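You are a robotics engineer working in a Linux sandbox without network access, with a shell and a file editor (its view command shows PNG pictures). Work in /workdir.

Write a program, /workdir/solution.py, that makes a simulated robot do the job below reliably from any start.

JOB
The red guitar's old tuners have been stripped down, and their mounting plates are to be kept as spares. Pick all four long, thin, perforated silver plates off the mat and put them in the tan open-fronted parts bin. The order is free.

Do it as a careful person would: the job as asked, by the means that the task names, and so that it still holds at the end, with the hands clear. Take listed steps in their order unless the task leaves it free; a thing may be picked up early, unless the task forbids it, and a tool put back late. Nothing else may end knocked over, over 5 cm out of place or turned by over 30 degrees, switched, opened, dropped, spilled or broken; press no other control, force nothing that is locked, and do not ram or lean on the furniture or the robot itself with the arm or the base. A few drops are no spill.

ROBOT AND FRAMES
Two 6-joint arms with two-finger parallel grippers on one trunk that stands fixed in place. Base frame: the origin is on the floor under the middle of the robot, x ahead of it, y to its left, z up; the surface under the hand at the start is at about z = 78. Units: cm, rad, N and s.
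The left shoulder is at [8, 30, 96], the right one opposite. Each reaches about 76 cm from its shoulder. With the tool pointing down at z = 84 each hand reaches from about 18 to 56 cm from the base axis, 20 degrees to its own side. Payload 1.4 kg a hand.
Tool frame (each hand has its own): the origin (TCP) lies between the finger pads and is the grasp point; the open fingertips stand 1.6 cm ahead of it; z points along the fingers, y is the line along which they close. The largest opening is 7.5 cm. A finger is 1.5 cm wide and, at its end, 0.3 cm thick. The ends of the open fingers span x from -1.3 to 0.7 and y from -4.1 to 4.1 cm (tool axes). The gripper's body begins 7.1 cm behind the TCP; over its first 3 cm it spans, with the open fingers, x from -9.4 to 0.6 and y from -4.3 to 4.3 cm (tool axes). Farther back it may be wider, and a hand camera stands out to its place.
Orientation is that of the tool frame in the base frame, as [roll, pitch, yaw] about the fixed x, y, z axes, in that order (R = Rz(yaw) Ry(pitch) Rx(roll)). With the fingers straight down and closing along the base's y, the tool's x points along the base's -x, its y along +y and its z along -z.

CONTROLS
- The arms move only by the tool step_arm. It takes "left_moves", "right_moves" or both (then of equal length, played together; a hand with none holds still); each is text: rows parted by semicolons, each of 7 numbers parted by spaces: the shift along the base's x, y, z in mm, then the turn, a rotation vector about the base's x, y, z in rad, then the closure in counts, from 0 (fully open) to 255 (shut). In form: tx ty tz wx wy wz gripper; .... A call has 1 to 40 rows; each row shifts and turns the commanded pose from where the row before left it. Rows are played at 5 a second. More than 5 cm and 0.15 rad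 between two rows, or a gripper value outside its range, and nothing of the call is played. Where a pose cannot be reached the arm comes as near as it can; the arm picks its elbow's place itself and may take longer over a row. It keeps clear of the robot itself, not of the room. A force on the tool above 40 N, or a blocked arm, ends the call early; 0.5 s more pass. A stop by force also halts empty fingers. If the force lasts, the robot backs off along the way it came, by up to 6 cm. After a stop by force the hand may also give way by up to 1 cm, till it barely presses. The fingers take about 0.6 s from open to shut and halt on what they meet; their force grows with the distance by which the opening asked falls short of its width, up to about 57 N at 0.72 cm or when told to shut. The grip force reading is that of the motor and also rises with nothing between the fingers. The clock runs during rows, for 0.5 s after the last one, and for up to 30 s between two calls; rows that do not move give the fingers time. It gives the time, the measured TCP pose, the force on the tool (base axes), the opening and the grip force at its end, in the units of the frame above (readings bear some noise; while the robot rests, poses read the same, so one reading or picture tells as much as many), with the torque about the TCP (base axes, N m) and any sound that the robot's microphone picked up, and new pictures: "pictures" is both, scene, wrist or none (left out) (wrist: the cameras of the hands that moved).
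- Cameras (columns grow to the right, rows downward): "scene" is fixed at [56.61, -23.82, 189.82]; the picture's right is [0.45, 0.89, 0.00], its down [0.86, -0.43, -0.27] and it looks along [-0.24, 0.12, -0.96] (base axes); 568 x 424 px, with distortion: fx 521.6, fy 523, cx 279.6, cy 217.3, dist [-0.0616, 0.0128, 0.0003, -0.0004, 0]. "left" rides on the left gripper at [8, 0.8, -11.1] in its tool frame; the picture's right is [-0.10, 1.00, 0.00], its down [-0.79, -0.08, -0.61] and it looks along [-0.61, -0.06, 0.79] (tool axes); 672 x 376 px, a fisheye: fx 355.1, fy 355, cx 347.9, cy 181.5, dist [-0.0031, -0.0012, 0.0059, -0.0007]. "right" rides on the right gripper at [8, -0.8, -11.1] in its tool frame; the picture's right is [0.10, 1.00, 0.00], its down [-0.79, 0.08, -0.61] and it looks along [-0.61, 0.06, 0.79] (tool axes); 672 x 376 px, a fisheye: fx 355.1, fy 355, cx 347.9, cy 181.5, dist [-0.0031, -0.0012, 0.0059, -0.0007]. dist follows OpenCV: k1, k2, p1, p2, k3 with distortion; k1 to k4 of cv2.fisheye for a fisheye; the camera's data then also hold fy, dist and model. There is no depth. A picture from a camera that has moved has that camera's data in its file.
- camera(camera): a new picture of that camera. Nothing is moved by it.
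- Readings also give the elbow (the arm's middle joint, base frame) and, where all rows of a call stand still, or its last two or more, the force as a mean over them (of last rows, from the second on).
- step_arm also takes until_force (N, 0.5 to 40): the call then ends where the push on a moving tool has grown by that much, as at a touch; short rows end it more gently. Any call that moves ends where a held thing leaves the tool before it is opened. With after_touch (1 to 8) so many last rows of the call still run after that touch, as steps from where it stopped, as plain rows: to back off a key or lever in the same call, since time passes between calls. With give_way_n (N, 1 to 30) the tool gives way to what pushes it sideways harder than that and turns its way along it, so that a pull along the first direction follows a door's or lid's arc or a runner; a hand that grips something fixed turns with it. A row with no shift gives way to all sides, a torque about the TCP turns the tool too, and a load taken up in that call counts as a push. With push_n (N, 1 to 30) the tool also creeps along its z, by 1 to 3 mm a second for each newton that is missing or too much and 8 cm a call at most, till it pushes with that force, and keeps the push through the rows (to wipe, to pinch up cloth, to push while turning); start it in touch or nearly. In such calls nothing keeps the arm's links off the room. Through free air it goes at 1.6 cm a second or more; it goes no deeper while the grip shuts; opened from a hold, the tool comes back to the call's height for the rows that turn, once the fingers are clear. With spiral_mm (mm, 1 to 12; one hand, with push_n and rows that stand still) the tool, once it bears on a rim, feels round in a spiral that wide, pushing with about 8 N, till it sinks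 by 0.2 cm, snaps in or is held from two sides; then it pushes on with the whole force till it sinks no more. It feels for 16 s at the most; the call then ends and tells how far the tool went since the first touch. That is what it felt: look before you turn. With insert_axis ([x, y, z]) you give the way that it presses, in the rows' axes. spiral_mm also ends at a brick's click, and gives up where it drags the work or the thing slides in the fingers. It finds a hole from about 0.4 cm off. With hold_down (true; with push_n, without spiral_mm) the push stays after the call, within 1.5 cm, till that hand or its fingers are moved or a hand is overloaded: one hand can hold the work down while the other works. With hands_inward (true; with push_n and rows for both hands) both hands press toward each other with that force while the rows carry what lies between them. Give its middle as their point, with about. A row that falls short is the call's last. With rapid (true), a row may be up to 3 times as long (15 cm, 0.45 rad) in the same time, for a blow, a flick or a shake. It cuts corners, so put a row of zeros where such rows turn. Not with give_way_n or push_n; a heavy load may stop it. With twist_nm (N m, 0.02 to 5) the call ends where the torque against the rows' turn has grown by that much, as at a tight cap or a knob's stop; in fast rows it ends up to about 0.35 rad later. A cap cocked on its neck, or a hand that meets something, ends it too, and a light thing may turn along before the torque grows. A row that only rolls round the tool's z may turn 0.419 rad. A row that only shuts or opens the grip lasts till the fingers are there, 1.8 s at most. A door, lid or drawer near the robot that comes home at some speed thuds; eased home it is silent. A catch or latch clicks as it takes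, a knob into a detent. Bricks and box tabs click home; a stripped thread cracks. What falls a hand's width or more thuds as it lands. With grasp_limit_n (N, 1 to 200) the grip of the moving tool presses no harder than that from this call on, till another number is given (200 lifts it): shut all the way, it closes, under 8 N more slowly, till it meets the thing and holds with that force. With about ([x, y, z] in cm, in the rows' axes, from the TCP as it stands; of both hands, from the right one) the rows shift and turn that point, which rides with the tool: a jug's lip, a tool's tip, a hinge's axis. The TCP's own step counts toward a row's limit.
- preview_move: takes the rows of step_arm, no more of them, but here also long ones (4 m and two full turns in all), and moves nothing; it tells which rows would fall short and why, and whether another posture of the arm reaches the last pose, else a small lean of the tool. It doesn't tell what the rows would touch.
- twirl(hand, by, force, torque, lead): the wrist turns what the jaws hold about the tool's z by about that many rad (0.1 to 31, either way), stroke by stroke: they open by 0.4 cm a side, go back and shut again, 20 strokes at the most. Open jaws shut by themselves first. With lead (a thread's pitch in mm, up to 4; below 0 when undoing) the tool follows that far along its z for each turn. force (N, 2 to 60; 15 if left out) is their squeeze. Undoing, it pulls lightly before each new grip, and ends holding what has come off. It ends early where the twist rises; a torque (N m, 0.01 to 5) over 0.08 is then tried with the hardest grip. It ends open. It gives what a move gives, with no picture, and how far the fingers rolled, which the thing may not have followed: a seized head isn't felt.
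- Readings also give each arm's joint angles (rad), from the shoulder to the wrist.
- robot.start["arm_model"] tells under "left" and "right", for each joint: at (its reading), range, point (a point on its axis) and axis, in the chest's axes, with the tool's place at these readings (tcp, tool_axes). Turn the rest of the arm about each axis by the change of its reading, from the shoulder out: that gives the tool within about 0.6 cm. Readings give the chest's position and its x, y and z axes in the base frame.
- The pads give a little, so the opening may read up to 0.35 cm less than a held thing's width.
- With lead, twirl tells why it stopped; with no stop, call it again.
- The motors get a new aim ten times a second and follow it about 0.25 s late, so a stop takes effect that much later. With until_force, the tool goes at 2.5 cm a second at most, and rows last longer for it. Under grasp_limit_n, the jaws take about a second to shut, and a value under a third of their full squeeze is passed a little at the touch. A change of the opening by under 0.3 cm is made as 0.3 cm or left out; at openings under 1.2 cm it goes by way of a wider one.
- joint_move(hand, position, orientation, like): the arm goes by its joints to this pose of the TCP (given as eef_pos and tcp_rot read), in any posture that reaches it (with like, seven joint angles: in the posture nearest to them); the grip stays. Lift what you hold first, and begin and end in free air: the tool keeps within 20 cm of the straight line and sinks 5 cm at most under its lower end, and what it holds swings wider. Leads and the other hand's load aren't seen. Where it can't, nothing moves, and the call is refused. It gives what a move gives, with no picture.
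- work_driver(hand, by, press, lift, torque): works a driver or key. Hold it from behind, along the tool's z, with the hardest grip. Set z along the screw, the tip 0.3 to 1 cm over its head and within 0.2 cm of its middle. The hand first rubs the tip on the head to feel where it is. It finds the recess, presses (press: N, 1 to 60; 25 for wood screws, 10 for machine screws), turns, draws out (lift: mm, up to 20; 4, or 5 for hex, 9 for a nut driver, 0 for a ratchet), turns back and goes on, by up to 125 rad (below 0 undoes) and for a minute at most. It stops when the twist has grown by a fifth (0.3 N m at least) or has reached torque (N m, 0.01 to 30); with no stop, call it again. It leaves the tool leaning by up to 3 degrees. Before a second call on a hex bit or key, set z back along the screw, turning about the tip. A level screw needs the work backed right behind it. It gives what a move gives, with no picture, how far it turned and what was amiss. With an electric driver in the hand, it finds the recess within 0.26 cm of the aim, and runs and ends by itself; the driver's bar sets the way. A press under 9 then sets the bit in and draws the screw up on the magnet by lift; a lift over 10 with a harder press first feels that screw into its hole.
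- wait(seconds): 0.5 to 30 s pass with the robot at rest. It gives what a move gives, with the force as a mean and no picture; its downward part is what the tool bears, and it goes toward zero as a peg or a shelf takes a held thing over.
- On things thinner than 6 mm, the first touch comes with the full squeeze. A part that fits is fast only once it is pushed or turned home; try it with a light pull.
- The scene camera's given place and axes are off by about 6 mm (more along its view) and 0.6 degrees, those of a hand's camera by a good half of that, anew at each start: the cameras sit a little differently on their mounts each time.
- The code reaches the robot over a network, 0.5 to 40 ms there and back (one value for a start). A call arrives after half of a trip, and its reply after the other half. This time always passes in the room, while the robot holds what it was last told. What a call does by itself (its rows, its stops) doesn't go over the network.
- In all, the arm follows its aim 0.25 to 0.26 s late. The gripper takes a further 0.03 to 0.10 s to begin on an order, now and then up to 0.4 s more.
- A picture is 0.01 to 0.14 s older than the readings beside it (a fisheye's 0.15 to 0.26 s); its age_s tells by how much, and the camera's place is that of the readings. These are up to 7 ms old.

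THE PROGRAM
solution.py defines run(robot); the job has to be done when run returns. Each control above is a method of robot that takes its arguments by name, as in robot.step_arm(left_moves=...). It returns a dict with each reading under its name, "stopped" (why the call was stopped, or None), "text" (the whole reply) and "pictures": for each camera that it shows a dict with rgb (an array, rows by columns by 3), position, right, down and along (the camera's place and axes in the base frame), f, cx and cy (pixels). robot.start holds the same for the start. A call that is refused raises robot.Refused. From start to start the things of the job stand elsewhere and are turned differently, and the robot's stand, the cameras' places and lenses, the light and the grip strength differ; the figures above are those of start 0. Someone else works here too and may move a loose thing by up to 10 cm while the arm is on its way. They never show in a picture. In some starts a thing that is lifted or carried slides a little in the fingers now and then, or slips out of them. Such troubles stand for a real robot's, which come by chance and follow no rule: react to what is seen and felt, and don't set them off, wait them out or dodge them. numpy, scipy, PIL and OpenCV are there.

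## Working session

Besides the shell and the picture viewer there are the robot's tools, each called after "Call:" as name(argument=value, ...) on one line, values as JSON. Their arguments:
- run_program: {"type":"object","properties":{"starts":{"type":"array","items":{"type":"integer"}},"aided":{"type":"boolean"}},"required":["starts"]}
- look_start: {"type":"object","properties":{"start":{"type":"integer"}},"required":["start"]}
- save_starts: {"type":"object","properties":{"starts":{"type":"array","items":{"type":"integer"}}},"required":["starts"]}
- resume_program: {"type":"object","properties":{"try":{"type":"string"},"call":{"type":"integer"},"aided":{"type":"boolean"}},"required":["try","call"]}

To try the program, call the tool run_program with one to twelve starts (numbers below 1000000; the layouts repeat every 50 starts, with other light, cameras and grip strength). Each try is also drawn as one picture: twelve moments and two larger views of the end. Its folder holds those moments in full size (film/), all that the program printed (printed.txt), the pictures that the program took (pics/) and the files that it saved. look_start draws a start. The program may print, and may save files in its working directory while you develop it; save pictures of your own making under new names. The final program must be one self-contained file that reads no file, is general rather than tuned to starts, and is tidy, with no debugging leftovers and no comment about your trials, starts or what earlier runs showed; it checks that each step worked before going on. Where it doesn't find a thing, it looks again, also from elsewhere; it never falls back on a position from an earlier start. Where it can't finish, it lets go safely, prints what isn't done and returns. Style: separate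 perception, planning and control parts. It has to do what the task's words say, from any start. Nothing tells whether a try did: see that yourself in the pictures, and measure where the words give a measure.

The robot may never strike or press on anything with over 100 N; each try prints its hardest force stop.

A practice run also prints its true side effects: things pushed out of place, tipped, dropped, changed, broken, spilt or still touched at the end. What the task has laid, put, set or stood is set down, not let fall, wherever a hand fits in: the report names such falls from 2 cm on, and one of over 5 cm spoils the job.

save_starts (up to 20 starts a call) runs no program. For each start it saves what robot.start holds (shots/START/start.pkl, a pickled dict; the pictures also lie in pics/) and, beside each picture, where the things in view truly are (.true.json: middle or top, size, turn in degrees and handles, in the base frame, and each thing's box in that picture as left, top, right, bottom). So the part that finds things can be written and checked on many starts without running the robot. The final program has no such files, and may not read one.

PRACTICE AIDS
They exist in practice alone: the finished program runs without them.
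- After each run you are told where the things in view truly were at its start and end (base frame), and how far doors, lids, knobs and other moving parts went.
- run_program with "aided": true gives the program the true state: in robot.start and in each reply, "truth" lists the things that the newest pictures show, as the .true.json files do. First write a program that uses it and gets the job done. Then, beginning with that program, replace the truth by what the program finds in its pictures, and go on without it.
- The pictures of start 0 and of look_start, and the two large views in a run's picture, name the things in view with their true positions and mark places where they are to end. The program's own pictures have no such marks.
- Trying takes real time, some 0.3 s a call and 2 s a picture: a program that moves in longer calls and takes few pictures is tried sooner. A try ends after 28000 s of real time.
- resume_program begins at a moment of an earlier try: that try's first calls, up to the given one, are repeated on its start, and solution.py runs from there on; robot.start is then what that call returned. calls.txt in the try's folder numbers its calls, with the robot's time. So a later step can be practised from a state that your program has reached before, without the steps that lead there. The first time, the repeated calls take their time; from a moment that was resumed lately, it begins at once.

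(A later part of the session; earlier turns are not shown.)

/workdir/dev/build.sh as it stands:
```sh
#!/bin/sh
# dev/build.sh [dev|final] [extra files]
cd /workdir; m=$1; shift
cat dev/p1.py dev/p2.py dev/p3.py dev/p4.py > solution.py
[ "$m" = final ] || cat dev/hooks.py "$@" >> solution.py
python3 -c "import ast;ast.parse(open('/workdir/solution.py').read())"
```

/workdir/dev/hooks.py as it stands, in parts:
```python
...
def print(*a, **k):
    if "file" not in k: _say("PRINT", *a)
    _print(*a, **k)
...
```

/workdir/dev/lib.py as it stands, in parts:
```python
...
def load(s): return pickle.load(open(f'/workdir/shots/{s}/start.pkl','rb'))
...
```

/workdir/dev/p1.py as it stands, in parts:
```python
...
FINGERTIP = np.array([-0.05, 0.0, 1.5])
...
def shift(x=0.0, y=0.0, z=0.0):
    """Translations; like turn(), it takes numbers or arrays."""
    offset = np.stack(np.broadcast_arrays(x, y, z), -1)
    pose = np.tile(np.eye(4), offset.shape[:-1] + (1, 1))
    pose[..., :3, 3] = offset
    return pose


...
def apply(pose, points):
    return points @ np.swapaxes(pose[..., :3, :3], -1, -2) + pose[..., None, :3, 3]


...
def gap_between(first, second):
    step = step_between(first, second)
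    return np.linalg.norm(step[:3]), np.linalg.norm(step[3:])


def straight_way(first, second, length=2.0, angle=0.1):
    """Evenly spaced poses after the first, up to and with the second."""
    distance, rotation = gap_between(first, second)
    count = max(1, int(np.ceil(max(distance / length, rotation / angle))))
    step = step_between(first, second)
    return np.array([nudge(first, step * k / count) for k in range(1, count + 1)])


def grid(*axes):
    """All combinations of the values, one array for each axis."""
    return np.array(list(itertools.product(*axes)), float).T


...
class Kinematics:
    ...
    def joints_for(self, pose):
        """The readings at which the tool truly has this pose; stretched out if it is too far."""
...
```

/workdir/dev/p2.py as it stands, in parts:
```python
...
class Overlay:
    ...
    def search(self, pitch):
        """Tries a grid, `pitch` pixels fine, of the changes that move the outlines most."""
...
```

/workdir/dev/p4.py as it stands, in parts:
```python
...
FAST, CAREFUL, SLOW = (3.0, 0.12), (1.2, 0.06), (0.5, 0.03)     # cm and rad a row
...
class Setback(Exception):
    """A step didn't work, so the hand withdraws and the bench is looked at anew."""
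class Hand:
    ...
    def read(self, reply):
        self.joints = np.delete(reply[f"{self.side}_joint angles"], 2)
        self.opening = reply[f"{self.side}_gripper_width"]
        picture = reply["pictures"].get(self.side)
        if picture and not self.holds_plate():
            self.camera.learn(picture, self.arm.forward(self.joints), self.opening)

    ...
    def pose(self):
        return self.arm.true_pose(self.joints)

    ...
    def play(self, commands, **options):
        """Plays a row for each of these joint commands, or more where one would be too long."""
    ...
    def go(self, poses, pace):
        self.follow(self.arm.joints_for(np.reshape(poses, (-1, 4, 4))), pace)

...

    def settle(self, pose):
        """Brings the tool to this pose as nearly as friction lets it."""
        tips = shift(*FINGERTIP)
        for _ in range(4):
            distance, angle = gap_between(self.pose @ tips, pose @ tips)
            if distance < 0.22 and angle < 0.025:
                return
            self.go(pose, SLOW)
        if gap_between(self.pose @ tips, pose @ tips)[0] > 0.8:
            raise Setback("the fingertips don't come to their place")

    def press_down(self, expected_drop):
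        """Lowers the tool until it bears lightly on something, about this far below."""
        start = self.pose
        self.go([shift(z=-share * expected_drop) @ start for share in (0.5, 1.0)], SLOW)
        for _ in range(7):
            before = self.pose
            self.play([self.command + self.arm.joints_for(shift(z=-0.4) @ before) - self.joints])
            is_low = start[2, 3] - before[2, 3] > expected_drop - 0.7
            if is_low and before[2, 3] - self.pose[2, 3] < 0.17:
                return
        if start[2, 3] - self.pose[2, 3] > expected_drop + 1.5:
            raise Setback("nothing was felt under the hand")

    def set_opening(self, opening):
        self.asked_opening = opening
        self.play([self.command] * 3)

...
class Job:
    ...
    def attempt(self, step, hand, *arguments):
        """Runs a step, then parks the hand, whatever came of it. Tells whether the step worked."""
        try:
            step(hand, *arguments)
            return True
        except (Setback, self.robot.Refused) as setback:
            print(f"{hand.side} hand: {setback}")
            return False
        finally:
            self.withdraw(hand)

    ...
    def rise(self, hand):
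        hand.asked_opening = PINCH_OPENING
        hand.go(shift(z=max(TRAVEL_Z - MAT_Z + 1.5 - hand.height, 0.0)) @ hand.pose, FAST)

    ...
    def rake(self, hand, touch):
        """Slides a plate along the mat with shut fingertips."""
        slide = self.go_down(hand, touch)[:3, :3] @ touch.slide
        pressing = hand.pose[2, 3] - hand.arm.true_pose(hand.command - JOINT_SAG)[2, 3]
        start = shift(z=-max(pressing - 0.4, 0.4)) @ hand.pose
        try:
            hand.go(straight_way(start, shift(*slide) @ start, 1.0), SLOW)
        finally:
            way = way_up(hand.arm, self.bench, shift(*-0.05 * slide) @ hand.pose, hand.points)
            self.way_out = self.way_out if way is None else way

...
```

```bash
cd /workdir; grep -E "TOUCH|STAGE|PRINT|survey|settled|pressed" runs/013_start65/log.txt | cut -c1-150;  echo; grep -E "TOUCH|STAGE|PRINT|survey" runs/013_start69/log.txt | cut -c1-150; awk '$1>165 && $1<262' runs/013_start69/trace.txt | cut -c1-200
```

```text
 10.4 #5 survey [54.82  2.27] -24 [(64.5, -17.0, 17), (56.2, 25.5, -1), (54.8, 21.8, -1), (45.5, -14.9, 168)] laid 0
 26.9 #9 survey [54.84  2.26] -24 [(64.5, -17.0, 17), (54.8, 21.8, -1), (56.2, 25.5, -1), (45.5, -14.9, 168)] laid 0
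 43.8 #13 survey [54.84  2.25] -24 [(64.5, -17.0, 17), (54.8, 21.8, -1), (56.2, 25.5, -1), (45.5, -14.9, 168)] laid 0
 43.8 #13 TOUCH left  plate [56.15 25.48] cost 2.8 at [4.23 0.  ] pitch 33 roll 0 room 9.2 slack 0.39
 68.6 #21 settled [-0.09 -0.12 -0.13] 0.2
 71.2 #24 pressed h-0.24 over 1.34 slid [0.06 0.01] F [0.8, 0.0, 4.1]
 84.7 #31 pressed h0.26 over 1.45 slid [-0.13  0.07] F [4.5, -1.7, 3.0]
 97.2 #36 survey [54.84  2.25] -24 [(64.5, -17.0, 17), (54.8, 21.8, -1), (45.5, -14.9, 168)] laid 1
 97.2 #36 TOUCH left  plate [54.78 21.75] cost 2.4 at [4.23 0.  ] pitch 33 roll 0 room 5.3 slack 0.42
119.4 #42 settled [-0.07 -0.2  -0.04] 0.4
121.5 #44 pressed h-0.10 over 1.38 slid [-0.04  0.06] F [-0.2, -0.2, 6.4]
134.9 #51 pressed h0.38 over 1.25 slid [ 0.06 -0.12] F [-7.8, 5.8, 1.9]
147.8 #56 survey [54.84  2.25] -24 [(64.5, -17.0, 17), (45.5, -14.9, 168)] laid 2
147.8 #56 TOUCH right  plate [ 45.49 -14.87] cost 3.6 at [-0.54  0.  ] pitch -8 roll 0 room 5.3 slack 0.23
170.2 #63 settled [0.06 0.07 0.11] 0.1
172.1 #65 pressed h-0.11 over 0.93 slid [0.09 0.06] F [2.7, 1.0, 5.0]
188.3 #72 pressed h0.74 over 1.62 slid [0.03 0.13] F [0.5, 1.5, 1.1]
201.3 #77 survey [54.84  2.26] -24 [(64.5, -17.0, 17)] laid 3
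201.3 #77 TOUCH right  plate [ 64.48 -16.99] cost 4.7 at [4.17 0.  ] pitch 40 roll 0 room 3.4 slack 0.15
218.3 #83 PRINT right hand: the plate isn't where it was
227.8 #86 survey [54.84  2.26] -24 [(59.3, -11.3, 14)] laid 3
227.8 #86 TOUCH right rake [ 0.   -6.95] plate [ 59.31 -11.3 ] cost 11.4 at [0.46 1.86] pitch 40 roll 21 room 1.0 slack 0.45
248.1 #95 settled [ 0.16 -0.02  0.06] 0.3
250.0 #97 pressed h-0.04 over 1.18 slid [0.19 0.14] F [-0.1, -0.3, 2.0]
263.1 #101 survey [54.84  2.25] -24 [(60.0, -15.2, 174)] laid 3
263.1 #101 TOUCH right  plate [ 60.05 -15.23] cost 4.7 at [ 2.43 -0.03] pitch 33 roll 4 room 2.3 slack 0.25
281.7 #108 settled [-0.03 -0.05 -0.04] 0.1
283.6 #110 pressed h-0.22 over 1.03 slid [-0.03 -0.01] F [-0.3, 0.6, 3.9]
288.1 #112 STAGE
288.1 #112 TOUCH right  plate [44. -9.] cost 2.1 at [2.52 0.  ] pitch 33 roll -0 room 2.5 slack 0.47
302.8 #117 pressed h-0.09 over 1.10 slid [0.03 0.02] F [0.5, 0.8, 2.6]
314.2 #122 survey [54.84  2.26] -24 [(44.2, -8.8, 149)] laid 3
314.2 #122 TOUCH left  plate [44.22 -8.81] cost 2.5 at [ 4.23 -0.  ] pitch 33 roll 0 room 2.4 slack 0.29
342.4 #132 settled [-0.1  -0.08 -0.22] 0.3
344.3 #134 pressed h0.05 over 1.29 slid [ 0.08 -0.19] F [-1.2, 0.9, 4.4]
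356.8 #141 pressed h0.86 over 1.68 slid [ 0.03 -0.03] F [0.2, 0.2, 4.2]
369.4 #146 survey [54.84  2.26] -24 [] laid 4
369.4 #146 PRINT All four plates were laid in the bin, and none is left on the mat.

 10.4 #5 survey [49.06  2.32] 180 [(50.0, 15.4, 165), (55.5, -8.3, 175), (44.7, 30.0, 21), (31.5, -9.0, 6)] laid 0
 24.4 #9 survey [49.06  2.32] 180 [(50.0, 15.4, 165), (55.5, -8.3, 175), (44.7, 30.0, 21), (31.5, -9.0, 6)] laid 0
 42.1 #13 survey [49.06  2.32] 180 [(55.5, -8.3, 175), (50.0, 15.4, 165), (44.7, 30.0, 21), (31.5, -9.0, 6)] laid 0
 42.1 #13 TOUCH left  plate [44.71 30.02] cost 0.8 at [0.69 0.  ] pitch 16 roll 0 room 14.1 slack 0.45
 84.4 #33 survey [49.04  2.32] 180 [(50.0, 15.4, 165), (55.5, -8.3, 175), (31.5, -9.0, 6)] laid 1
 84.4 #33 TOUCH left  plate [31.48 -8.99] cost 2.2 at [-0.54  0.01] pitch -8 roll -4 room 2.8 slack 0.18
135.9 #56 survey [49.04  2.32] 180 [(50.0, 15.4, 165), (55.5, -8.3, 175)] laid 2
135.9 #56 TOUCH left  plate [50.   15.44] cost 4.6 at [-1.17  0.03] pitch 33 roll -4 room 1.5 slack 0.40
176.0 #76 survey [49.04  2.32] 180 [(55.5, -8.3, 175)] laid 3
176.0 #76 TOUCH right rake [-4.95  0.  ] plate [55.55 -8.33] cost 27.5 at [-7.33 -0.06] pitch 14 roll 21 room 1.5 slack 0.46
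205.2 #88 survey [49.04  2.32] 180 [(56.8, -8.5, 173)] laid 3
205.2 #88 TOUCH right rake [0.   6.95] plate [56.8  -8.55] cost 10.7 at [0.6  2.44] pitch 40 roll 21 room 0.7 slack 0.43
237.4 #102 survey [49.04  2.32] 180 [(56.3, -12.2, 164)] laid 3
237.4 #102 TOUCH right  plate [ 56.3  -12.19] cost 1.6 at [ 2.48 -0.02] pitch 25 roll 4 room 2.2 slack 0.25
279.0 #122 survey [49.04  2.32] 180 [] laid 4
279.0 #122 PRINT All four plates were laid in the bin, and none is left on the mat.
165.8 #72 l tip [43.57  3.09 79.25] cmd-tip [-0.22  0.44 -0.54] dq [-0.02  0.8   0.59 -0.29  0.95  0.3 ] q [0.77 0.63 1.71 0.42 1.99 0.69] F [-0.8, 1.2, 1.4]
166.9 #73 l tip [43.67  3.12 80.13] cmd-tip [ 0.26 -0.14  1.06] dq [ 0.18 -2.17 -0.72  0.5   0.95  0.3 ] q [0.76 0.62 1.68 0.46 1.99 0.69] F [-0.2, 0.4, -3.4]
169.7 #74 l tip [44.18  2.38 93.43] cmd-tip [0.23 0.16 0.48] dq [-0.38 -0.48 -1.24  0.46  0.52 -0.17] q [0.75 0.4  1.51 0.72 1.94 0.63] F [1.7, -1.9, -1.5]
176.0 #75 l tip [14.27 67.37 97.12] cmd-tip [ 0.04 -0.15  0.26] dq [ 0.32 -0.3  -1.2   1.2   0.28  0.  ] q [-1.41  0.09  1.71  0.85  1.56 -0.01] F [1.3, 5.1, 0.4]
184.5 #77 r tip [47.41 -7.39 92.75] cmd-tip [-0.14  0.07 -0.2 ] dq [-0.1   0.53 -0.06 -0.14 -0.97  0.27] q [0.25 0.57 1.37 0.86 1.02 0.59] F [-9.1, -1.9, -1.6]
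185.4 #78 r tip [47.37 -7.31 92.75] cmd-tip [-0.1  -0.01 -0.2 ] dq [-0.3   0.53 -0.06 -0.14 -0.97  0.27] q [0.25 0.57 1.37 0.86 1.02 0.59] F [-6.2, -0.5, -0.8]
187.9 #79 r tip [47.76 -8.38 83.6 ] cmd-tip [-0.33  0.09 -0.69] dq [ 0.71  1.25  0.03 -0.36  0.82  0.02] q [0.32 0.63 1.58 0.57 1.27 0.53] F [-1.8, -0.8, 1.9]
188.9 #80 r tip [47.76 -8.38 83.6 ] cmd-tip [-0.33  0.09 -0.69] dq [ 0.71  1.25  0.03 -0.36  0.82  0.02] q [0.32 0.63 1.58 0.57 1.27 0.53] F [-0.6, -0.1, 1.3]
190.4 #81 r tip [48.02 -7.66 79.46] cmd-tip [-0.34 -0.08 -0.75] dq [ 0.29  1.3   0.32 -0.68  0.64  0.59] q [0.36 0.69 1.64 0.42 1.35 0.53] F [0.7, -0.3, 2.1]
191.3 #82 r tip [48.02 -7.65 79.46] cmd-tip [-0.34 -0.08 -0.75] dq [ 0.29  1.3   0.32 -0.68  0.64  0.49] q [0.36 0.69 1.64 0.42 1.35 0.53] F [1.2, -0.1, 1.4]
192.7 #83 r tip [47.9  -7.59 78.26] cmd-tip [-0.25 -0.15 -0.72] dq [ 0.09  1.37  0.15 -0.77  0.64  0.49] q [0.37 0.71 1.66 0.39 1.35 0.53] F [0.1, -0.8, 2.9]
193.4 #84 r tip [47.99 -7.56 78.28] cmd-tip [-0.34 -0.18 -1.14] dq [ 0.09  2.2   0.52 -1.57  0.64  0.49] q [0.37 0.71 1.66 0.38 1.35 0.53] F [0.5, -0.9, 4.3]
196.1 #85 r tip [49.84 -7.6  78.1 ] cmd-tip [ 2.95 -0.48 -1.17] dq [ -1.16   3.78  -2.16 -10.69   4.55  -0.65] q [0.33 0.87 1.37 0.62 1.28 0.49] F [-9.1, -2.4, 6.2]
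199.3 #86 r tip [48.73 -7.43 92.84] cmd-tip [ 0.11 -0.14  0.73] dq [-0.62 -0.86 -1.28  0.87 -0.91  0.3 ] q [0.24 0.76 1.08 1.09 0.96 0.53] F [-6.6, -0.1, -1.8]
205.2 #87 r tip [ 12.37 -67.61  98.21] cmd-tip [-0.01 -0.05 -0.01] dq [ 0.22 -0.   -0.3  -0.4   0.58  0.  ] q [-1.41  0.09  1.71  0.85  1.57 -0.01] F [1.0, -1.3, -0.2]
214.5 #89 r tip [59.04 -9.51 93.44] cmd-tip [ 0.22  0.16 -0.5 ] dq [-0.11  1.89 -1.31 -0.69 -0.9   0.25] q [0.26 0.6  1.36 0.43 1.3  0.33] F [-8.4, -2.3, -0.8]
215.4 #90 r tip [59.02 -9.46 93.44] cmd-tip [ 0.24  0.11 -0.5 ] dq [-0.21  1.89 -1.31 -0.69 -0.9   0.25] q [0.27 0.6  1.36 0.43 1.3  0.33] F [-4.7, -1.4, 0.1]
217.8 #91 r tip [58.17 -9.13 83.64] cmd-tip [-0.23 -0.06 -0.8 ] dq [ 0.04  1.39 -0.   -0.48 -0.07 -0.62] q [0.31 0.71 1.54 0.17 1.39 0.27] F [-7.9, -2.4, 1.3]
218.7 #92 r tip [58.13 -9.03 83.64] cmd-tip [-0.19 -0.17 -0.8 ] dq [-0.16  1.39 -0.   -0.48 -0.07 -0.62] q [0.31 0.71 1.54 0.17 1.39 0.27] F [-3.8, -2.4, 1.1]
220.4 #93 r tip [57.82 -6.16 79.75] cmd-tip [-0.48  0.16 -0.83] dq [ 0.14  1.55  0.01 -0.41 -1.1   0.96] q [0.35 0.81 1.57 0.   1.35 0.31] F [-2.7, -1.9, 2.5]
221.4 #94 r tip [57.78 -6.17 79.72] cmd-tip [-0.44  0.18 -0.81] dq [ 0.14  1.55  0.01 -0.61 -1.1   0.96] q [0.35 0.81 1.57 0.01 1.35 0.31] F [0.2, -0.7, 2.4]
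222.3 #95 r tip [57.5  -6.3  79.37] cmd-tip [0.   0.25 0.81] dq [ 0.05 -1.75  0.67 -1.13 -0.99  0.87] q [ 0.34  0.81  1.59 -0.    1.34  0.31] F [7.0, 2.7, -3.3]
223.0 #96 r tip [57.41 -6.1  79.78] cmd-tip [-0.02  0.24  0.62] dq [ 0.23 -1.41  0.63 -1.18 -0.49  0.47] q [ 0.35  0.8   1.59 -0.    1.34  0.32] F [8.5, 2.0, -3.1]
224.1 #97 r tip [57.32 -6.09 78.54] cmd-tip [-0.46  0.03 -0.87] dq [ 0.23  1.55 -0.11 -0.06 -0.29  0.17] q [ 0.35  0.82  1.61 -0.04  1.33  0.32] F [0.3, -0.8, 2.2]
224.9 #98 r tip [57.39 -6.   78.58] cmd-tip [-0.53 -0.05 -1.31] dq [ 0.13  2.44 -0.12 -0.35 -0.29  0.17] q [ 0.35  0.82  1.61 -0.05  1.33  0.32] F [2.5, 1.2, 3.5]
228.4 #99 r tip [ 57.33 -11.88  78.95] cmd-tip [-0.83 -1.09 -0.89] dq [-0.92 -0.41  1.6   2.48  2.16 -1.64] q [ 0.21  0.76  1.75 -0.14  1.21  0.22] F [6.5, 2.3, -2.2]
231.3 #100 r tip [ 57.44 -11.41  93.08] cmd-tip [-0.04  0.07  0.83] dq [-0.03 -1.45 -0.6   0.3  -0.45  0.34] q [0.22 0.53 1.51 0.32 1.21 0.23] F [2.8, 0.3, -1.7]
237.4 #101 r tip [ 12.34 -67.36  98.53] cmd-tip [-0.05  0.32 -0.19] dq [ 0.5  -0.55  0.7   0.1   1.08  0.2 ] q [-1.41  0.09  1.7   0.86  1.57 -0.01] F [1.7, -5.1, 1.6]
245.9 #103 r tip [ 56.18 -13.79  93.18] cmd-tip [ 0.07 -0.17 -0.58] dq [-0.31  1.25 -0.44 -0.25  0.09 -0.21] q [0.36 0.79 0.88 1.07 1.81 0.59] F [-11.5, -5.7, -4.1]
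246.8 #104 r tip [ 56.22 -13.78  93.24] cmd-tip [ 0.03 -0.19 -0.64] dq [-0.31  1.25 -0.24 -0.25  0.09 -0.21] q [0.36 0.79 0.88 1.07 1.81 0.59] F [-7.3, -2.6, -1.4]
249.4 #105 r tip [ 57.58 -13.2   84.23] cmd-tip [-0.1  -0.23 -1.01] dq [-0.52  1.5   0.68 -1.34 -0.53 -0.11] q [0.34 0.9  1.02 0.85 1.78 0.59] F [2.5, 1.4, 2.2]
250.3 #106 r tip [ 57.56 -13.21  84.2 ] cmd-tip [-0.08 -0.22 -0.98] dq [-0.52  1.5   0.58 -1.34 -0.53 -0.11] q [0.34 0.9  1.03 0.85 1.78 0.59] F [0.4, 0.9, 1.7]
251.8 #107 r tip [ 58.62 -12.92  79.67] cmd-tip [-0.26 -0.19 -1.07] dq [-0.16  2.32 -0.82  0.14  0.05  0.08] q [0.34 0.95 1.13 0.66 1.77 0.58] F [-0.1, 0.5, 1.8]
252.7 #108 r tip [ 58.62 -12.92  79.67] cmd-tip [-0.26 -0.19 -1.07] dq [-0.16  2.32 -0.82  0.14  0.05  0.08] q [0.34 0.95 1.13 0.66 1.77 0.58] F [-0.8, 0.5, 0.4]
254.1 #109 r tip [ 58.74 -12.87  78.45] cmd-tip [-0.39 -0.23 -1.12] dq [-0.16  2.   -0.05 -0.19  0.05  0.08] q [0.34 0.96 1.15 0.63 1.77 0.58] F [-0.9, -0.2, 2.7]
254.8 #110 r tip [ 58.74 -12.87  78.45] cmd-tip [-0.39 -0.24 -1.52] dq [-0.16  2.58  0.51 -1.33  0.05  0.08] q [0.34 0.96 1.15 0.63 1.77 0.58] F [0.3, 0.5, 5.2]
256.1 #111 r tip [ 58.66 -13.04  78.32] cmd-tip [-0.32 -0.07 -1.39] dq [-0.16  2.18  0.91 -2.03 -0.65  0.28] q [0.34 0.97 1.14 0.64 1.78 0.58] F [-6.2, -2.4, 3.8]
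259.2 #112 r tip [ 56.35 -13.92  92.64] cmd-tip [-0.01 -0.04  1.07] dq [ 0.19 -1.34 -1.84  1.38  0.62 -0.6 ] q [0.35 0.79 0.88 1.09 1.8  0.57] F [-1.2, -1.4, -3.0]
261.0 #113 r tip [47.13  0.96 92.59] cmd-tip [ 0.09 -0.01  0.7 ] dq [ 0.11  0.11 -3.13  2.13  0.74  0.53] q [0.7  0.76 0.95 1.1  1.85 0.65] F [1.7, 0.9, -1.2]
261.9 #114 r tip [47.07  1.04 92.59] cmd-tip [ 0.15 -0.09  0.7 ] dq [-0.09  0.11 -3.13  2.13  0.74  0.53] q [0.7  0.76 0.95 1.1  1.85 0.65] F [3.3, 3.4, 0.7]
```

```bash
cd /workdir; cat > /tmp/q.py <<'EOF'
import pickle, numpy as np
np.set_printoptions(precision=3, suppress=True, linewidth=200)
L = pickle.load(open('runs/012_start65/looks.pkl','rb'))
for k in (10,11,12):
    print(k, L[k]['joints'], L[k]['error'])
EOF
python3 /tmp/q.py; cp solution.py /tmp/sol_dev.py; cat > solution.py <<'EOF'
def run(robot):
    print(robot.start["text"][:900])
EOF
```

```text
10 [0.885 0.799 0.925 0.77  2.025 0.654] [ 0.002 -0.004 -0.002  0.056 -0.039 -0.093  0.933 -1.446 -0.522]
11 [0.876 0.998 0.937 0.585 1.99  0.675] [-0.001  0.002 -0.01   0.059 -0.035 -0.1    0.807 -1.713 -0.736]
12 [0.869 1.072 0.986 0.433 1.957 0.67 ] [-0.003  0.006 -0.018  0.063 -0.029 -0.106  0.695 -1.91  -0.969]
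```

Call:
resume_program(try="runs/012_start65", call=69)

```text
start 65: the program ran to its end; ended at 183 s after 0 calls; force stops 0; side effects: none; picture: runs/014_start65/film.png
truly, at the start (base frame, cm): tuner plate middle [64.6, -14.9, 78.2], turned 17.0 degrees; parts bin middle [54.8, 4.5, 84.2], turned 66.0 degrees; tuner plate middle [45.5, -12.8, 78.2], turned -12.0 degrees; tuner plate middle [54.7, 24.3, 78.2], turned 179.0 degrees; tuner plate middle [56.1, 28.1, 78.2], turned 0.0 degrees; stock tuner middle [49.2, 11.4, 79.5], turned -32.0 degrees; stock tuner key middle [49.5, 9.1, 79.6], turned to 0.0 degrees (shut 0.0, open 360.0); stock tuner middle [53.0, 9.8, 79.5], turned -50.0 degrees; stock tuner middle [47.0, 6.4, 79.5], turned -41.0 degrees; stock tuner key middle [52.7, 7.5, 79.6], turned to 0.0 degrees (shut 0.0, open 360.0); stock tuner key middle [47.0, 4.1, 79.6], turned to 0.0 degrees (shut 0.0, open 360.0); stock tuner middle [50.8, 4.8, 79.5], turned -59.0 degrees; stock tuner key middle [50.1, 2.6, 79.6], turned to 0.0 degrees (shut 0.0, open 360.0); steel parts dish middle [71.0, 32.0, 80.1], turned -90.0 degrees; red guitar low E-string tuning key middle [74.3, -41.4, 85.0], turned to 0.0 degrees (shut 0.0, open 360.0); red guitar A-string tuning key middle [76.5, -38.3, 84.5], turned to 0.0 degrees (shut 0.0, open 360.0)
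truly, at the end (base frame, cm): tuner plate middle [64.6, -14.9, 78.2], turned 17.0 degrees; parts bin middle [54.8, 4.5, 84.2], turned 66.0 degrees; tuner plate middle [45.5, -12.8, 78.2], turned -12.0 degrees; tuner plate middle [59.5, 3.5, 78.8], turned 153.0 degrees; tuner plate middle [59.1, 1.7, 78.6], turned -20.0 degrees; stock tuner key middle [50.1, 2.6, 79.6], turned to 0.0 degrees (shut 0.0, open 360.0); stock tuner key middle [47.0, 4.1, 79.6], turned to 0.0 degrees (shut 0.0, open 360.0); stock tuner middle [50.8, 4.8, 79.5], turned -59.0 degrees; stock tuner middle [47.0, 6.4, 79.5], turned -41.0 degrees; stock tuner key middle [52.7, 7.5, 79.6], turned to 0.0 degrees (shut 0.0, open 360.0); stock tuner key middle [49.5, 9.1, 79.6], turned to 0.0 degrees (shut 0.0, open 360.0); stock tuner middle [53.0, 9.8, 79.5], turned -50.0 degrees; stock tuner middle [49.2, 11.4, 79.5], turned -32.0 degrees; loose string post middle [78.9, -17.4, 78.3], turned -151.0 degrees; loose string post middle [80.1, -15.8, 78.3], turned -175.0 degrees; loose string post middle [80.8, -13.2, 78.3], turned -176.0 degrees
truly, parts that move: stock tuner key turns from 0 (shut) to 360 (open) degrees: 0 at the start, 0 to 0 on the way, 0 at the end; stock tuner key turns from 0 (shut) to 360 (open) degrees: 0 at the start, 0 to 0 on the way, 0 at the end; stock tuner key turns from 0 (shut) to 360 (open) degrees: 0 at the start, 0 to 0 on the way, 0 at the end; stock tuner key turns from 0 (shut) to 360 (open) degrees: 0 at the start, 0 to 0 on the way, 0 at the end; red guitar low E-string tuning key turns from 0 (shut) to 360 (open) degrees: 0 at the start, 0 to 0 on the way, 0 at the end; red guitar A-string tuning key turns from 0 (shut) to 360 (open) degrees: 0 at the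 start, 0 to 0 on the way, 0 at the end; low E tuner turns from -1 (shut) to 1 (open) degrees: -0 at the start, -0 to -0 on the way, -0 at the end; low E string post turns from 0 (shut) to 360 (open) degrees: -0 at the start, -0 to -0 on the way, -0 at the end
t: 183.1
left_eef_pos: [48.27, -14.74, 81.52]
left_tcp_rot: [-2.946, 0.726, -3.138]
left_ft_force: [-0.6, 2.0, -1.7]
left_ft_torque: [-0.02, -0.06, -0.04]
left_gripper_width: 3.6
left_finger_force: 0.0
left_joint angles: [0.874, 1.07, 0.0, 0.988, 0.428, 1.957, 0.67]
left_elbow: [22.09, 10.7, 108.69]
right_eef_pos: [12.06, -66.61, 99.31]
right_tcp_rot: [3.141, 0.489, 1.743]
right_ft_force: [0.1, -1.4, -0.1]
right_ft_torque: [0.04, 0.0, -0.02]
right_gripper_width: 3.6
right_finger_force: 0.0
right_joint angles: [-1.408, 0.094, 0.0, 1.703, 0.855, 1.566, -0.009]
right_elbow: [6.71, -34.39, 122.29]
left joints allow a turn about the tool's z of: [2.793, -1.396]
chest position: [0.01, 0.0, 96.0]
chest axes: [[1.0, 0.0, 0.0], [0.0, 1.0, 0.0], [0.0, 0.0, 1.0]]
```

Call:
resume_program(try="runs/012_start65", call=72)

```text
start 65: the program ran to its end; ended at 186 s after 0 calls; force stops 0; side effects: none; picture: runs/015_start65/film.png
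truly, at the start (base frame, cm): tuner plate middle [64.6, -14.9, 78.2], turned 17.0 degrees; parts bin middle [54.8, 4.5, 84.2], turned 66.0 degrees; tuner plate middle [45.5, -12.8, 78.2], turned -12.0 degrees; tuner plate middle [54.7, 24.3, 78.2], turned 179.0 degrees; tuner plate middle [56.1, 28.1, 78.2], turned 0.0 degrees; stock tuner middle [49.2, 11.4, 79.5], turned -32.0 degrees; stock tuner key middle [49.5, 9.1, 79.6], turned to 0.0 degrees (shut 0.0, open 360.0); stock tuner middle [53.0, 9.8, 79.5], turned -50.0 degrees; stock tuner middle [47.0, 6.4, 79.5], turned -41.0 degrees; stock tuner key middle [52.7, 7.5, 79.6], turned to 0.0 degrees (shut 0.0, open 360.0); stock tuner key middle [47.0, 4.1, 79.6], turned to 0.0 degrees (shut 0.0, open 360.0); stock tuner middle [50.8, 4.8, 79.5], turned -59.0 degrees; stock tuner key middle [50.1, 2.6, 79.6], turned to 0.0 degrees (shut 0.0, open 360.0); steel parts dish middle [71.0, 32.0, 80.1], turned -90.0 degrees; red guitar low E-string tuning key middle [74.3, -41.4, 85.0], turned to 0.0 degrees (shut 0.0, open 360.0); red guitar A-string tuning key middle [76.5, -38.3, 84.5], turned to 0.0 degrees (shut 0.0, open 360.0)
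truly, at the end (base frame, cm): tuner plate middle [64.6, -14.9, 78.2], turned 17.0 degrees; parts bin middle [54.8, 4.5, 84.2], turned 66.0 degrees; tuner plate middle [45.5, -12.8, 78.2], turned -12.0 degrees; tuner plate middle [59.5, 3.5, 78.8], turned 153.0 degrees; tuner plate middle [59.1, 1.7, 78.6], turned -20.0 degrees; stock tuner key middle [50.1, 2.6, 79.6], turned to 0.0 degrees (shut 0.0, open 360.0); stock tuner key middle [47.0, 4.1, 79.6], turned to 0.0 degrees (shut 0.0, open 360.0); stock tuner middle [50.8, 4.8, 79.5], turned -59.0 degrees; stock tuner middle [47.0, 6.4, 79.5], turned -41.0 degrees; stock tuner key middle [52.7, 7.5, 79.6], turned to 0.0 degrees (shut 0.0, open 360.0); stock tuner key middle [49.5, 9.1, 79.6], turned to 0.0 degrees (shut 0.0, open 360.0); stock tuner middle [53.0, 9.8, 79.5], turned -50.0 degrees; stock tuner middle [49.2, 11.4, 79.5], turned -32.0 degrees; loose string post middle [78.9, -17.4, 78.3], turned -151.0 degrees; loose string post middle [80.1, -15.8, 78.3], turned -175.0 degrees; loose string post middle [80.8, -13.2, 78.3], turned -176.0 degrees
truly, parts that move: stock tuner key turns from 0 (shut) to 360 (open) degrees: 0 at the start, 0 to 0 on the way, 0 at the end; stock tuner key turns from 0 (shut) to 360 (open) degrees: 0 at the start, 0 to 0 on the way, 0 at the end; stock tuner key turns from 0 (shut) to 360 (open) degrees: 0 at the start, 0 to 0 on the way, 0 at the end; stock tuner key turns from 0 (shut) to 360 (open) degrees: 0 at the start, 0 to 0 on the way, 0 at the end; red guitar low E-string tuning key turns from 0 (shut) to 360 (open) degrees: 0 at the start, 0 to 0 on the way, 0 at the end; red guitar A-string tuning key turns from 0 (shut) to 360 (open) degrees: 0 at the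 start, 0 to 0 on the way, 0 at the end; stock tuner key turns from 0 (shut) to 360 (open) degrees: 0 at the start, 0 to 0 on the way, 0 at the end
t: 186.0
left_eef_pos: [48.34, -14.37, 81.68]
left_tcp_rot: [-2.953, 0.724, -3.136]
left_ft_force: [9.2, -11.1, -2.2]
left_ft_torque: [-0.05, 0.05, 0.0]
left_gripper_width: 3.6
left_finger_force: 0.0
left_joint angles: [0.871, 1.061, 0.0, 0.998, 0.431, 1.96, 0.67]
left_elbow: [22.09, 10.9, 108.89]
right_eef_pos: [12.05, -66.61, 99.31]
right_tcp_rot: [3.141, 0.489, 1.743]
right_ft_force: [0.1, -1.4, -0.1]
right_ft_torque: [0.04, 0.0, -0.02]
right_gripper_width: 3.6
right_finger_force: 0.0
right_joint angles: [-1.408, 0.094, 0.0, 1.703, 0.855, 1.566, -0.009]
right_elbow: [6.71, -34.39, 122.29]
left joints allow a turn about the tool's z of: [2.793, -1.396]
chest position: [0.01, 0.0, 96.0]
chest axes: [[1.0, 0.0, 0.0], [0.0, 1.0, 0.0], [0.0, 0.0, 1.0]]
```

```bash
cd /workdir; python3 - <<'EOF'
s = open('dev/p4.py').read()
old = s[s.index("    def settle(self, pose):"):s.index("    def press_down(self, expected_drop):")]
new = '''    def aim_further(self, pose):
        """Adds what the tool lacks of this pose to the command, to get past friction."""
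        self.play([self.command + self.arm.joints_for(pose) - self.joints])

    def settle(self, pose):
        """Brings the tool to this pose as nearly as friction lets it."""
        tips = shift(*FINGERTIP)
        for count in range(6):
            distance, angle = gap_between(self.pose @ tips, pose @ tips)
            if distance < 0.22 and angle < 0.025:
                return
            if count < 2:
                self.go(pose, SLOW)
            else:
                self.aim_further(pose)
        if gap_between(self.pose @ tips, pose @ tips)[0] > 0.8:
            raise Setback("the fingertips don't come to their place")

'''
s = s.replace(old, new)
s = s.replace('''            self.play([self.command + self.arm.joints_for(shift(z=-0.4) @ before) - self.joints])
''', '''            self.aim_further(shift(z=-0.4) @ before)
''')
s = s.replace('''    def set_opening(self, opening):''', '''    def sweep(self, slide):
        """Slides the fingertips over the mat; eases off if they stick, and presses if they rise."""
        start, length = self.pose, np.linalg.norm(slide)
        done, depth = 0.0, 0.4
        for _ in range(int(length) + 2):
            aim = min(done + 1.8, length + 0.3)
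            self.go(shift(z=-depth) @ shift(*slide * aim / length) @ start, SLOW)
            moved = apply(self.pose - start, FINGERTIP[None])[0]
            done = moved @ slide / length
            if done > length - 0.4:
                return
            depth += max(moved[2], 0.0) - 0.4 * max(aim - done - 0.6, 0.0)

    def set_opening(self, opening):''')
old = s[s.index("        pressing = hand.pose[2, 3]"):s.index("        finally:\n            way = way_up")]
s = s.replace(old, "        try:\n            hand.sweep(slide)\n")
open('dev/p4.py','w').write(s)
EOF
grep -n straight_way dev/p?.py; dev/build.sh dev
```

```text
dev/p1.py:107:def straight_way(first, second, length=2.0, angle=0.1):
```

Call:
run_program(starts=[118,119,103], aided=true)

```text
start 118: the program ran to its end; ended at 324 s after 140 calls; force stops 0; side effects: none; picture: runs/016_start118/film.png
truly, at the start (base frame, cm): tuner plate middle [50.6, -9.9, 78.2], turned -60.0 degrees; parts bin middle [48.0, 7.0, 84.2], turned -90.0 degrees; tuner plate middle [39.4, -4.1, 78.2], turned -6.0 degrees; tuner plate middle [60.1, 22.9, 78.2], turned 139.0 degrees; tuner plate middle [29.3, 25.1, 78.2], turned 74.0 degrees; stock tuner key middle [51.5, 10.7, 79.6], turned to 0.0 degrees (shut 0.0, open 360.0); stock tuner middle [51.7, 8.4, 79.5], turned 145.0 degrees; stock tuner key middle [55.0, 10.6, 79.6], turned to 0.0 degrees (shut 0.0, open 360.0); stock tuner middle [55.9, 8.4, 79.5], turned 163.0 degrees; stock tuner key middle [51.1, 5.2, 79.6], turned to 0.0 degrees (shut 0.0, open 360.0); steel parts dish middle [66.0, 37.0, 80.1], turned -90.0 degrees; stock tuner key middle [54.7, 4.9, 79.6], turned to 0.0 degrees (shut 0.0, open 360.0); red guitar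 low E-string tuning key middle [69.3, -36.4, 85.0], turned to 0.0 degrees (shut 0.0, open 360.0); stock tuner middle [51.8, 2.9, 79.5], turned 154.0 degrees; red guitar A-string tuning key middle [71.5, -33.3, 84.5], turned to 0.0 degrees (shut 0.0, open 360.0); stock tuner middle [56.0, 3.0, 79.5], turned 172.0 degrees
truly, at the end (base frame, cm): tuner plate middle [44.2, 8.0, 78.8], turned -180.0 degrees; parts bin middle [48.0, 7.0, 84.2], turned -90.0 degrees; tuner plate middle [43.6, 7.3, 79.0], turned 3.0 degrees; tuner plate middle [44.0, 5.4, 78.6], turned -179.0 degrees; tuner plate middle [44.0, 8.5, 78.6], turned 0.0 degrees; red guitar's saddle middle [34.7, -89.8, 88.3], turned -128.0 degrees; red cutaway guitar middle [54.2, -64.4, 83.3], turned -128.0 degrees
truly, parts that move: stock tuner key turns from 0 (shut) to 360 (open) degrees: 0 at the start, 0 to 0 on the way, 0 at the end; stock tuner key turns from 0 (shut) to 360 (open) degrees: 0 at the start, 0 to 0 on the way, 0 at the end; stock tuner key turns from 0 (shut) to 360 (open) degrees: 0 at the start, 0 to 0 on the way, 0 at the end; stock tuner key turns from 0 (shut) to 360 (open) degrees: 0 at the start, 0 to 0 on the way, 0 at the end; red guitar low E-string tuning key turns from 0 (shut) to 360 (open) degrees: 0 at the start, 0 to 0 on the way, 0 at the end; red guitar A-string tuning key turns from 0 (shut) to 360 (open) degrees: 0 at the start, 0 to 0 on the way, 0 at the end; low E tuner turns from -1 (shut) to 1 (open) degrees: -0 at the start, -0 to -0 on the way, -0 at the end; low E string post turns from 0 (shut) to 360 (open) degrees: -0 at the start, -0 to -0 on the way, -0 at the end
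left hand: the plate isn't where it was
left hand: the plate has left the fingers
All four plates were laid in the bin, and none is left on the mat.

start 119: the program ran to its end; ended at 358 s after 163 calls; force stops 0; side effects: none; picture: runs/016_start119/film.png
truly, at the start (base frame, cm): tuner plate middle [54.4, -8.6, 78.2], turned 176.0 degrees; parts bin middle [48.0, 2.0, 84.2], turned -90.0 degrees; tuner plate middle [30.7, -9.4, 78.2], turned -173.0 degrees; tuner plate middle [48.8, 14.8, 78.2], turned 165.0 degrees; tuner plate middle [43.5, 29.1, 78.2], turned -158.0 degrees; steel parts dish middle [66.0, 32.0, 80.1], turned -90.0 degrees; stock tuner key middle [51.5, 5.7, 79.6], turned to 0.0 degrees (shut 0.0, open 360.0); stock tuner key middle [55.0, 5.6, 79.6], turned to 0.0 degrees (shut 0.0, open 360.0); stock tuner middle [51.7, 3.4, 79.5], turned 145.0 degrees; stock tuner middle [51.8, -2.1, 79.5], turned 154.0 degrees; red guitar low E-string tuning key middle [69.3, -41.4, 85.0], turned to 0.0 degrees (shut 0.0, open 360.0); stock tuner middle [55.9, 3.4, 79.5], turned 163.0 degrees; red guitar A-string tuning key middle [71.5, -38.3, 84.5], turned to 0.0 degrees (shut 0.0, open 360.0); stock tuner middle [56.0, -2.0, 79.5], turned 172.0 degrees; stock tuner key middle [51.1, 0.2, 79.6], turned to 0.0 degrees (shut 0.0, open 360.0); low E tuner middle [71.6, -42.6, 85.0], turned to -0.0 degrees (shut -1.0, open 1.0)
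truly, at the end (base frame, cm): tuner plate middle [43.5, 3.9, 79.2], turned -180.0 degrees; parts bin middle [48.0, 2.0, 84.2], turned -90.0 degrees; tuner plate middle [43.8, 3.1, 78.8], turned 2.0 degrees; tuner plate middle [43.9, 0.8, 78.6], turned 179.0 degrees; tuner plate middle [44.0, 4.1, 78.6], turned -180.0 degrees; red guitar's saddle middle [34.7, -94.8, 88.3], turned -128.0 degrees; red cutaway guitar middle [54.2, -69.4, 83.3], turned -128.0 degrees
truly, parts that move: stock tuner key turns from 0 (shut) to 360 (open) degrees: 0 at the start, 0 to 0 on the way, 0 at the end; stock tuner key turns from 0 (shut) to 360 (open) degrees: 0 at the start, 0 to 0 on the way, 0 at the end; red guitar low E-string tuning key turns from 0 (shut) to 360 (open) degrees: 0 at the start, 0 to 0 on the way, 0 at the end; red guitar A-string tuning key turns from 0 (shut) to 360 (open) degrees: 0 at the start, 0 to 0 on the way, 0 at the end; stock tuner key turns from 0 (shut) to 360 (open) degrees: 0 at the start, 0 to 0 on the way, 0 at the end; low E tuner turns from -1 (shut) to 1 (open) degrees: -0 at the start, -0 to -0 on the way, -0 at the end; low E string post turns from 0 (shut) to 360 (open) degrees: -0 at the start, -0 to -0 on the way, -0 at the end; red guitar D-string tuning key turns from 0 (shut) to 360 (open) degrees: 0 at the start, 0 to 0 on the way, 0 at the end
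All four plates were laid in the bin, and none is left on the mat.

start 103: the program ran to its end; ended at 277 s after 128 calls; force stops 0; side effects: none; picture: runs/016_start103/film.png
truly, at the start (base frame, cm): tuner plate middle [61.2, -11.8, 78.2], turned -13.0 degrees; parts bin middle [45.8, 4.1, 84.2], turned -96.0 degrees; tuner plate middle [46.0, -7.6, 78.2], turned 177.0 degrees; tuner plate middle [50.1, 28.5, 78.2], turned -146.0 degrees; tuner plate middle [38.1, 22.6, 78.2], turned 113.0 degrees; stock tuner key middle [49.6, 7.4, 79.6], turned to 0.0 degrees (shut 0.0, open 360.0); stock tuner middle [49.6, 5.1, 79.5], turned 139.0 degrees; stock tuner key middle [53.1, 6.9, 79.6], turned to 0.0 degrees (shut 0.0, open 360.0); steel parts dish middle [66.0, 37.0, 80.1], turned -90.0 degrees; red guitar low E-string tuning key middle [69.3, -36.4, 85.0], turned to 0.0 degrees (shut 0.0, open 360.0); stock tuner middle [53.9, 4.7, 79.5], turned 157.0 degrees; stock tuner key middle [48.7, 1.9, 79.6], turned to 0.0 degrees (shut 0.0, open 360.0); stock tuner middle [49.1, -0.3, 79.5], turned 148.0 degrees; red guitar A-string tuning key middle [71.5, -33.3, 84.5], turned to 0.0 degrees (shut 0.0, open 360.0); stock tuner key middle [52.2, 1.3, 79.6], turned to 0.0 degrees (shut 0.0, open 360.0); low E tuner middle [71.6, -37.6, 85.0], turned to -0.0 degrees (shut -1.0, open 1.0)
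truly, at the end (base frame, cm): tuner plate middle [41.7, 6.2, 78.8], turned -6.0 degrees; parts bin middle [45.8, 4.1, 84.2], turned -96.0 degrees; tuner plate middle [41.5, 4.1, 79.0], turned 172.0 degrees; tuner plate middle [41.9, 3.9, 78.6], turned 174.0 degrees; tuner plate middle [42.3, 6.8, 78.6], turned 173.0 degrees; red guitar's saddle middle [34.7, -89.8, 88.3], turned -128.0 degrees; red cutaway guitar middle [54.2, -64.4, 83.3], turned -128.0 degrees
truly, parts that move: stock tuner key turns from 0 (shut) to 360 (open) degrees: 0 at the start, 0 to 0 on the way, 0 at the end; stock tuner key turns from 0 (shut) to 360 (open) degrees: 0 at the start, 0 to 0 on the way, 0 at the end; red guitar low E-string tuning key turns from 0 (shut) to 360 (open) degrees: 0 at the start, 0 to 0 on the way, 0 at the end; stock tuner key turns from 0 (shut) to 360 (open) degrees: 0 at the start, 0 to 0 on the way, 0 at the end; red guitar A-string tuning key turns from 0 (shut) to 360 (open) degrees: 0 at the start, 0 to 0 on the way, 0 at the end; stock tuner key turns from 0 (shut) to 360 (open) degrees: 0 at the start, 0 to 0 on the way, 0 at the end; low E tuner turns from -1 (shut) to 1 (open) degrees: -0 at the start, -0 to -0 on the way, -0 at the end; low E string post turns from 0 (shut) to 360 (open) degrees: -0 at the start, -0 to -0 on the way, -0 at the end
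left hand: the plate isn't where it was
All four plates were laid in the bin, and none is left on the mat.
```

```bash
cd /workdir; cat > dev/rakes.py <<'EOF'
import sys, glob, re
for d in sorted(glob.glob('/workdir/runs/%s*' % sys.argv[1])):
    log = open(d + '/log.txt').read().split('\n'); tr = open(d + '/trace.txt').read().split('\n')
    for i, l in enumerate(log):
        if ' rake ' in l:
            print(d[-12:], l[:140])
            rest = log[i+1:]
            p = next((x for x in rest if 'pressed' in x or 'PRINT' in x)); sv = next(x for x in rest if 'survey' in x)
            n0, n1 = (int(re.search(r'#(\d+)', x).group(1)) for x in (p, sv))
            for t in tr:
                if t and n0 <= int(re.search(r'#(\d+)', t).group(1)) < n1 - 2: print('    ', re.sub(r'dq.*F', 'F', t))
            print('   ', sv[:150])
EOF
python3 dev/rakes.py 016
```

```text
016_start103 194.1 #86 TOUCH right rake [0.   4.45] plate [44.5  -9.38] cost 6.2 at [0.67 2.25] pitch 14 roll 21 room 1.1 slack 0.47
     214.2 #95 r tip [45.57 -7.16 78.33] cmd-tip [-0.38 -0.22 -1.32] F [-0.4, 0.4, 6.5]
     215.6 #96 r tip [45.81 -8.35 78.43] cmd-tip [-0.27 -0.63 -0.18] F [4.5, 2.3, -1.2]
     216.9 #97 r tip [45.94 -9.65 78.52] cmd-tip [-0.54 -0.91 -0.61] F [4.0, 4.0, -0.1]
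     218.4 #98 r tip [ 45.86 -10.53  78.5 ] cmd-tip [-0.96 -1.45 -0.98] F [5.7, 4.1, -0.3]
     219.8 #99 r tip [ 45.82 -10.81  78.42] cmd-tip [-1.22 -1.76 -1.59] F [4.3, 3.5, 2.9]
     220.9 #100 r tip [ 45.85 -10.76  78.44] cmd-tip [-1.35 -1.83 -1.74] F [4.5, 4.2, 1.3]
     222.1 #101 r tip [ 45.8  -10.84  78.42] cmd-tip [-1.35 -1.77 -1.73] F [2.2, 2.5, 1.3]
    230.9 #104 survey [44.31  2.37] 174 [(44.4, -11.5, 174)] laid 3
016_start118 203.8 #85 TOUCH right rake [0.   4.45] plate [39.78 -3.13] cost 7.6 at [0.6  2.44] pitch 40 roll 21 room 1.1 slack 0.32
     225.4 #94 r tip [40.41 -0.8  78.55] cmd-tip [-0.31 -0.23 -1.06] F [-3.2, -3.2, 7.7]
     226.8 #95 r tip [40.5  -2.09 78.55] cmd-tip [-0.22 -0.52 -0.05] F [1.9, 3.2, -1.0]
     228.1 #96 r tip [40.39 -3.28 78.79] cmd-tip [-0.54 -0.86 -0.56] F [1.9, 0.2, 1.2]
     229.5 #97 r tip [40.56 -4.15 78.82] cmd-tip [-0.68 -1.22 -0.8 ] F [0.9, 2.8, 0.4]
     230.8 #98 r tip [40.56 -4.52 78.77] cmd-tip [-1.11 -1.75 -1.63] F [-1.9, 0.8, 2.8]
     232.0 #99 r tip [40.61 -4.57 78.76] cmd-tip [-1.24 -1.75 -1.95] F [1.5, 2.0, 1.6]
     233.1 #100 r tip [40.61 -4.53 78.7 ] cmd-tip [-1.27 -1.8  -2.06] F [-2.2, -0.3, 3.7]
    242.6 #103 survey [48.52  7.99] 180 [(39.6, -5.1, 168)] laid 3
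016_start119 136.2 #57 TOUCH right rake [-4.95  0.  ] plate [54.41 -7.87] cost 27.3 at [-7.59  0.62] pitch -14 roll 0 room 1.2 slack 0.32
     154.2 #66 r tip [46.72 -6.66 78.14] cmd-tip [-0.32 -0.38 -1.08] F [0.2, -1.0, 3.4]
     155.5 #67 r tip [47.19 -6.8  78.12] cmd-tip [ 1.28 -0.27 -0.93] F [-3.5, -0.2, 2.9]
     156.8 #68 r tip [48.06 -6.77 78.07] cmd-tip [ 1.29 -0.32 -0.72] F [-8.3, -1.2, 3.1]
     158.2 #69 r tip [49.85 -6.6  78.22] cmd-tip [ 0.49 -0.52 -0.44] F [-6.6, -0.8, 1.8]
     159.5 #70 r tip [51.45 -6.79 78.33] cmd-tip [ 0.19 -0.47 -0.58] F [-8.4, -2.6, 0.3]
    168.9 #73 survey [47.77  2.72] -179 [(57.5, -8.6, 169)] laid 2
016_start119 168.9 #73 TOUCH right rake [0.   4.45] plate [57.54 -8.61] cost 6.2 at [0.66 2.5 ] pitch 28 roll 21 room 1.3 slack 0.26
     190.2 #85 r tip [58.66 -6.12 78.38] cmd-tip [-0.44 -0.14 -1.18] F [2.4, 0.0, 4.4]
     191.6 #86 r tip [58.76 -6.98 78.43] cmd-tip [-0.43 -0.99 -0.16] F [10.4, 4.7, -0.6]
     192.9 #87 r tip [58.46 -8.11 78.47] cmd-tip [-0.55 -1.13 -0.21] F [4.0, 2.8, -0.9]
     194.2 #88 r tip [58.19 -9.34 78.47] cmd-tip [-0.53 -1.04 -0.33] F [6.1, 2.3, -0.3]
     195.6 #89 r tip [ 58.15 -10.06  78.39] cmd-tip [-0.57 -1.23 -0.34] F [8.2, 3.2, -1.2]
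     196.5 #90 r tip [ 58.14 -10.08  78.44] cmd-tip [-0.72 -1.25 -0.51] F [6.0, 3.0, -0.1]
     197.5 #91 r tip [ 58.17 -10.14  78.43] cmd-tip [-0.41 -1.11 -0.86] F [-3.0, 0.5, 0.8]
    207.0 #94 survey [47.77  2.73] -179 [(57.1, -10.9, 171)] laid 2
016_start119 279.2 #121 TOUCH left rake [ 0.   -6.95] plate [48.65 15.23] cost 4.6 at [-0.   -2.98] pitch -14 roll 0 room 1.3 slack 0.35
     296.0 #131 l tip [47.97 12.29 78.08] cmd-tip [-0.38  0.24 -0.94] F [-4.0, 1.2, 4.7]
     297.3 #132 l tip [48.21 13.21 78.02] cmd-tip [ 0.07  1.04 -0.92] F [-5.5, -0.3, 2.2]
     298.7 #133 l tip [48.54 14.27 78.14] cmd-tip [ 0.06  1.08 -0.95] F [-4.3, -1.5, 1.8]
     300.0 #134 l tip [48.71 15.09 78.18] cmd-tip [ 0.16  1.33 -1.  ] F [-6.2, -1.9, 2.4]
     301.4 #135 l tip [48.92 15.79 78.19] cmd-tip [ 0.08  1.45 -1.02] F [-0.8, -3.5, 2.5]
     302.7 #136 l tip [49.09 16.58 78.19] cmd-tip [ 0.11  1.35 -0.9 ] F [-1.2, -1.3, 2.5]
     304.0 #137 l tip [49.26 17.57 78.24] cmd-tip [ 0.16  1.16 -0.91] F [-4.8, -1.3, 2.6]
     305.4 #138 l tip [49.6  18.52 78.2 ] cmd-tip [ 0.11  1.16 -0.87] F [-9.6, -1.4, 3.0]
     306.3 #139 l tip [49.65 18.49 78.2 ] cmd-tip [ 0.09  1.21 -0.58] F [4.3, -1.3, 2.5]
    314.9 #142 survey [47.77  2.72] -179 [(49.6, 20.0, 167)] laid 3
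```

```bash
cd /workdir; python3 - <<'EOF'
s = open('dev/p4.py').read()
s = s.replace("aim = min(done + 1.8, length + 0.3)", "aim = min(done + 2.0, length + 1.2)")
s = s.replace("if done > length - 0.4:", "if done > length - 0.2:")
s = s.replace("depth += max(moved[2], 0.0) - 0.4 * max(aim - done - 0.6, 0.0)", "depth += max(moved[2] - 0.2, 0.0) - 0.4 * max(aim - done - 0.6, 0.0)")
open('dev/p4.py','w').write(s)
s = open('dev/p1.py').read()
a, b = s.index("def straight_way("), s.index("def grid(")
open('dev/p1.py','w').write(s[:a] + s[b:])
EOF
dev/build.sh dev
```

```text
(no output)
```

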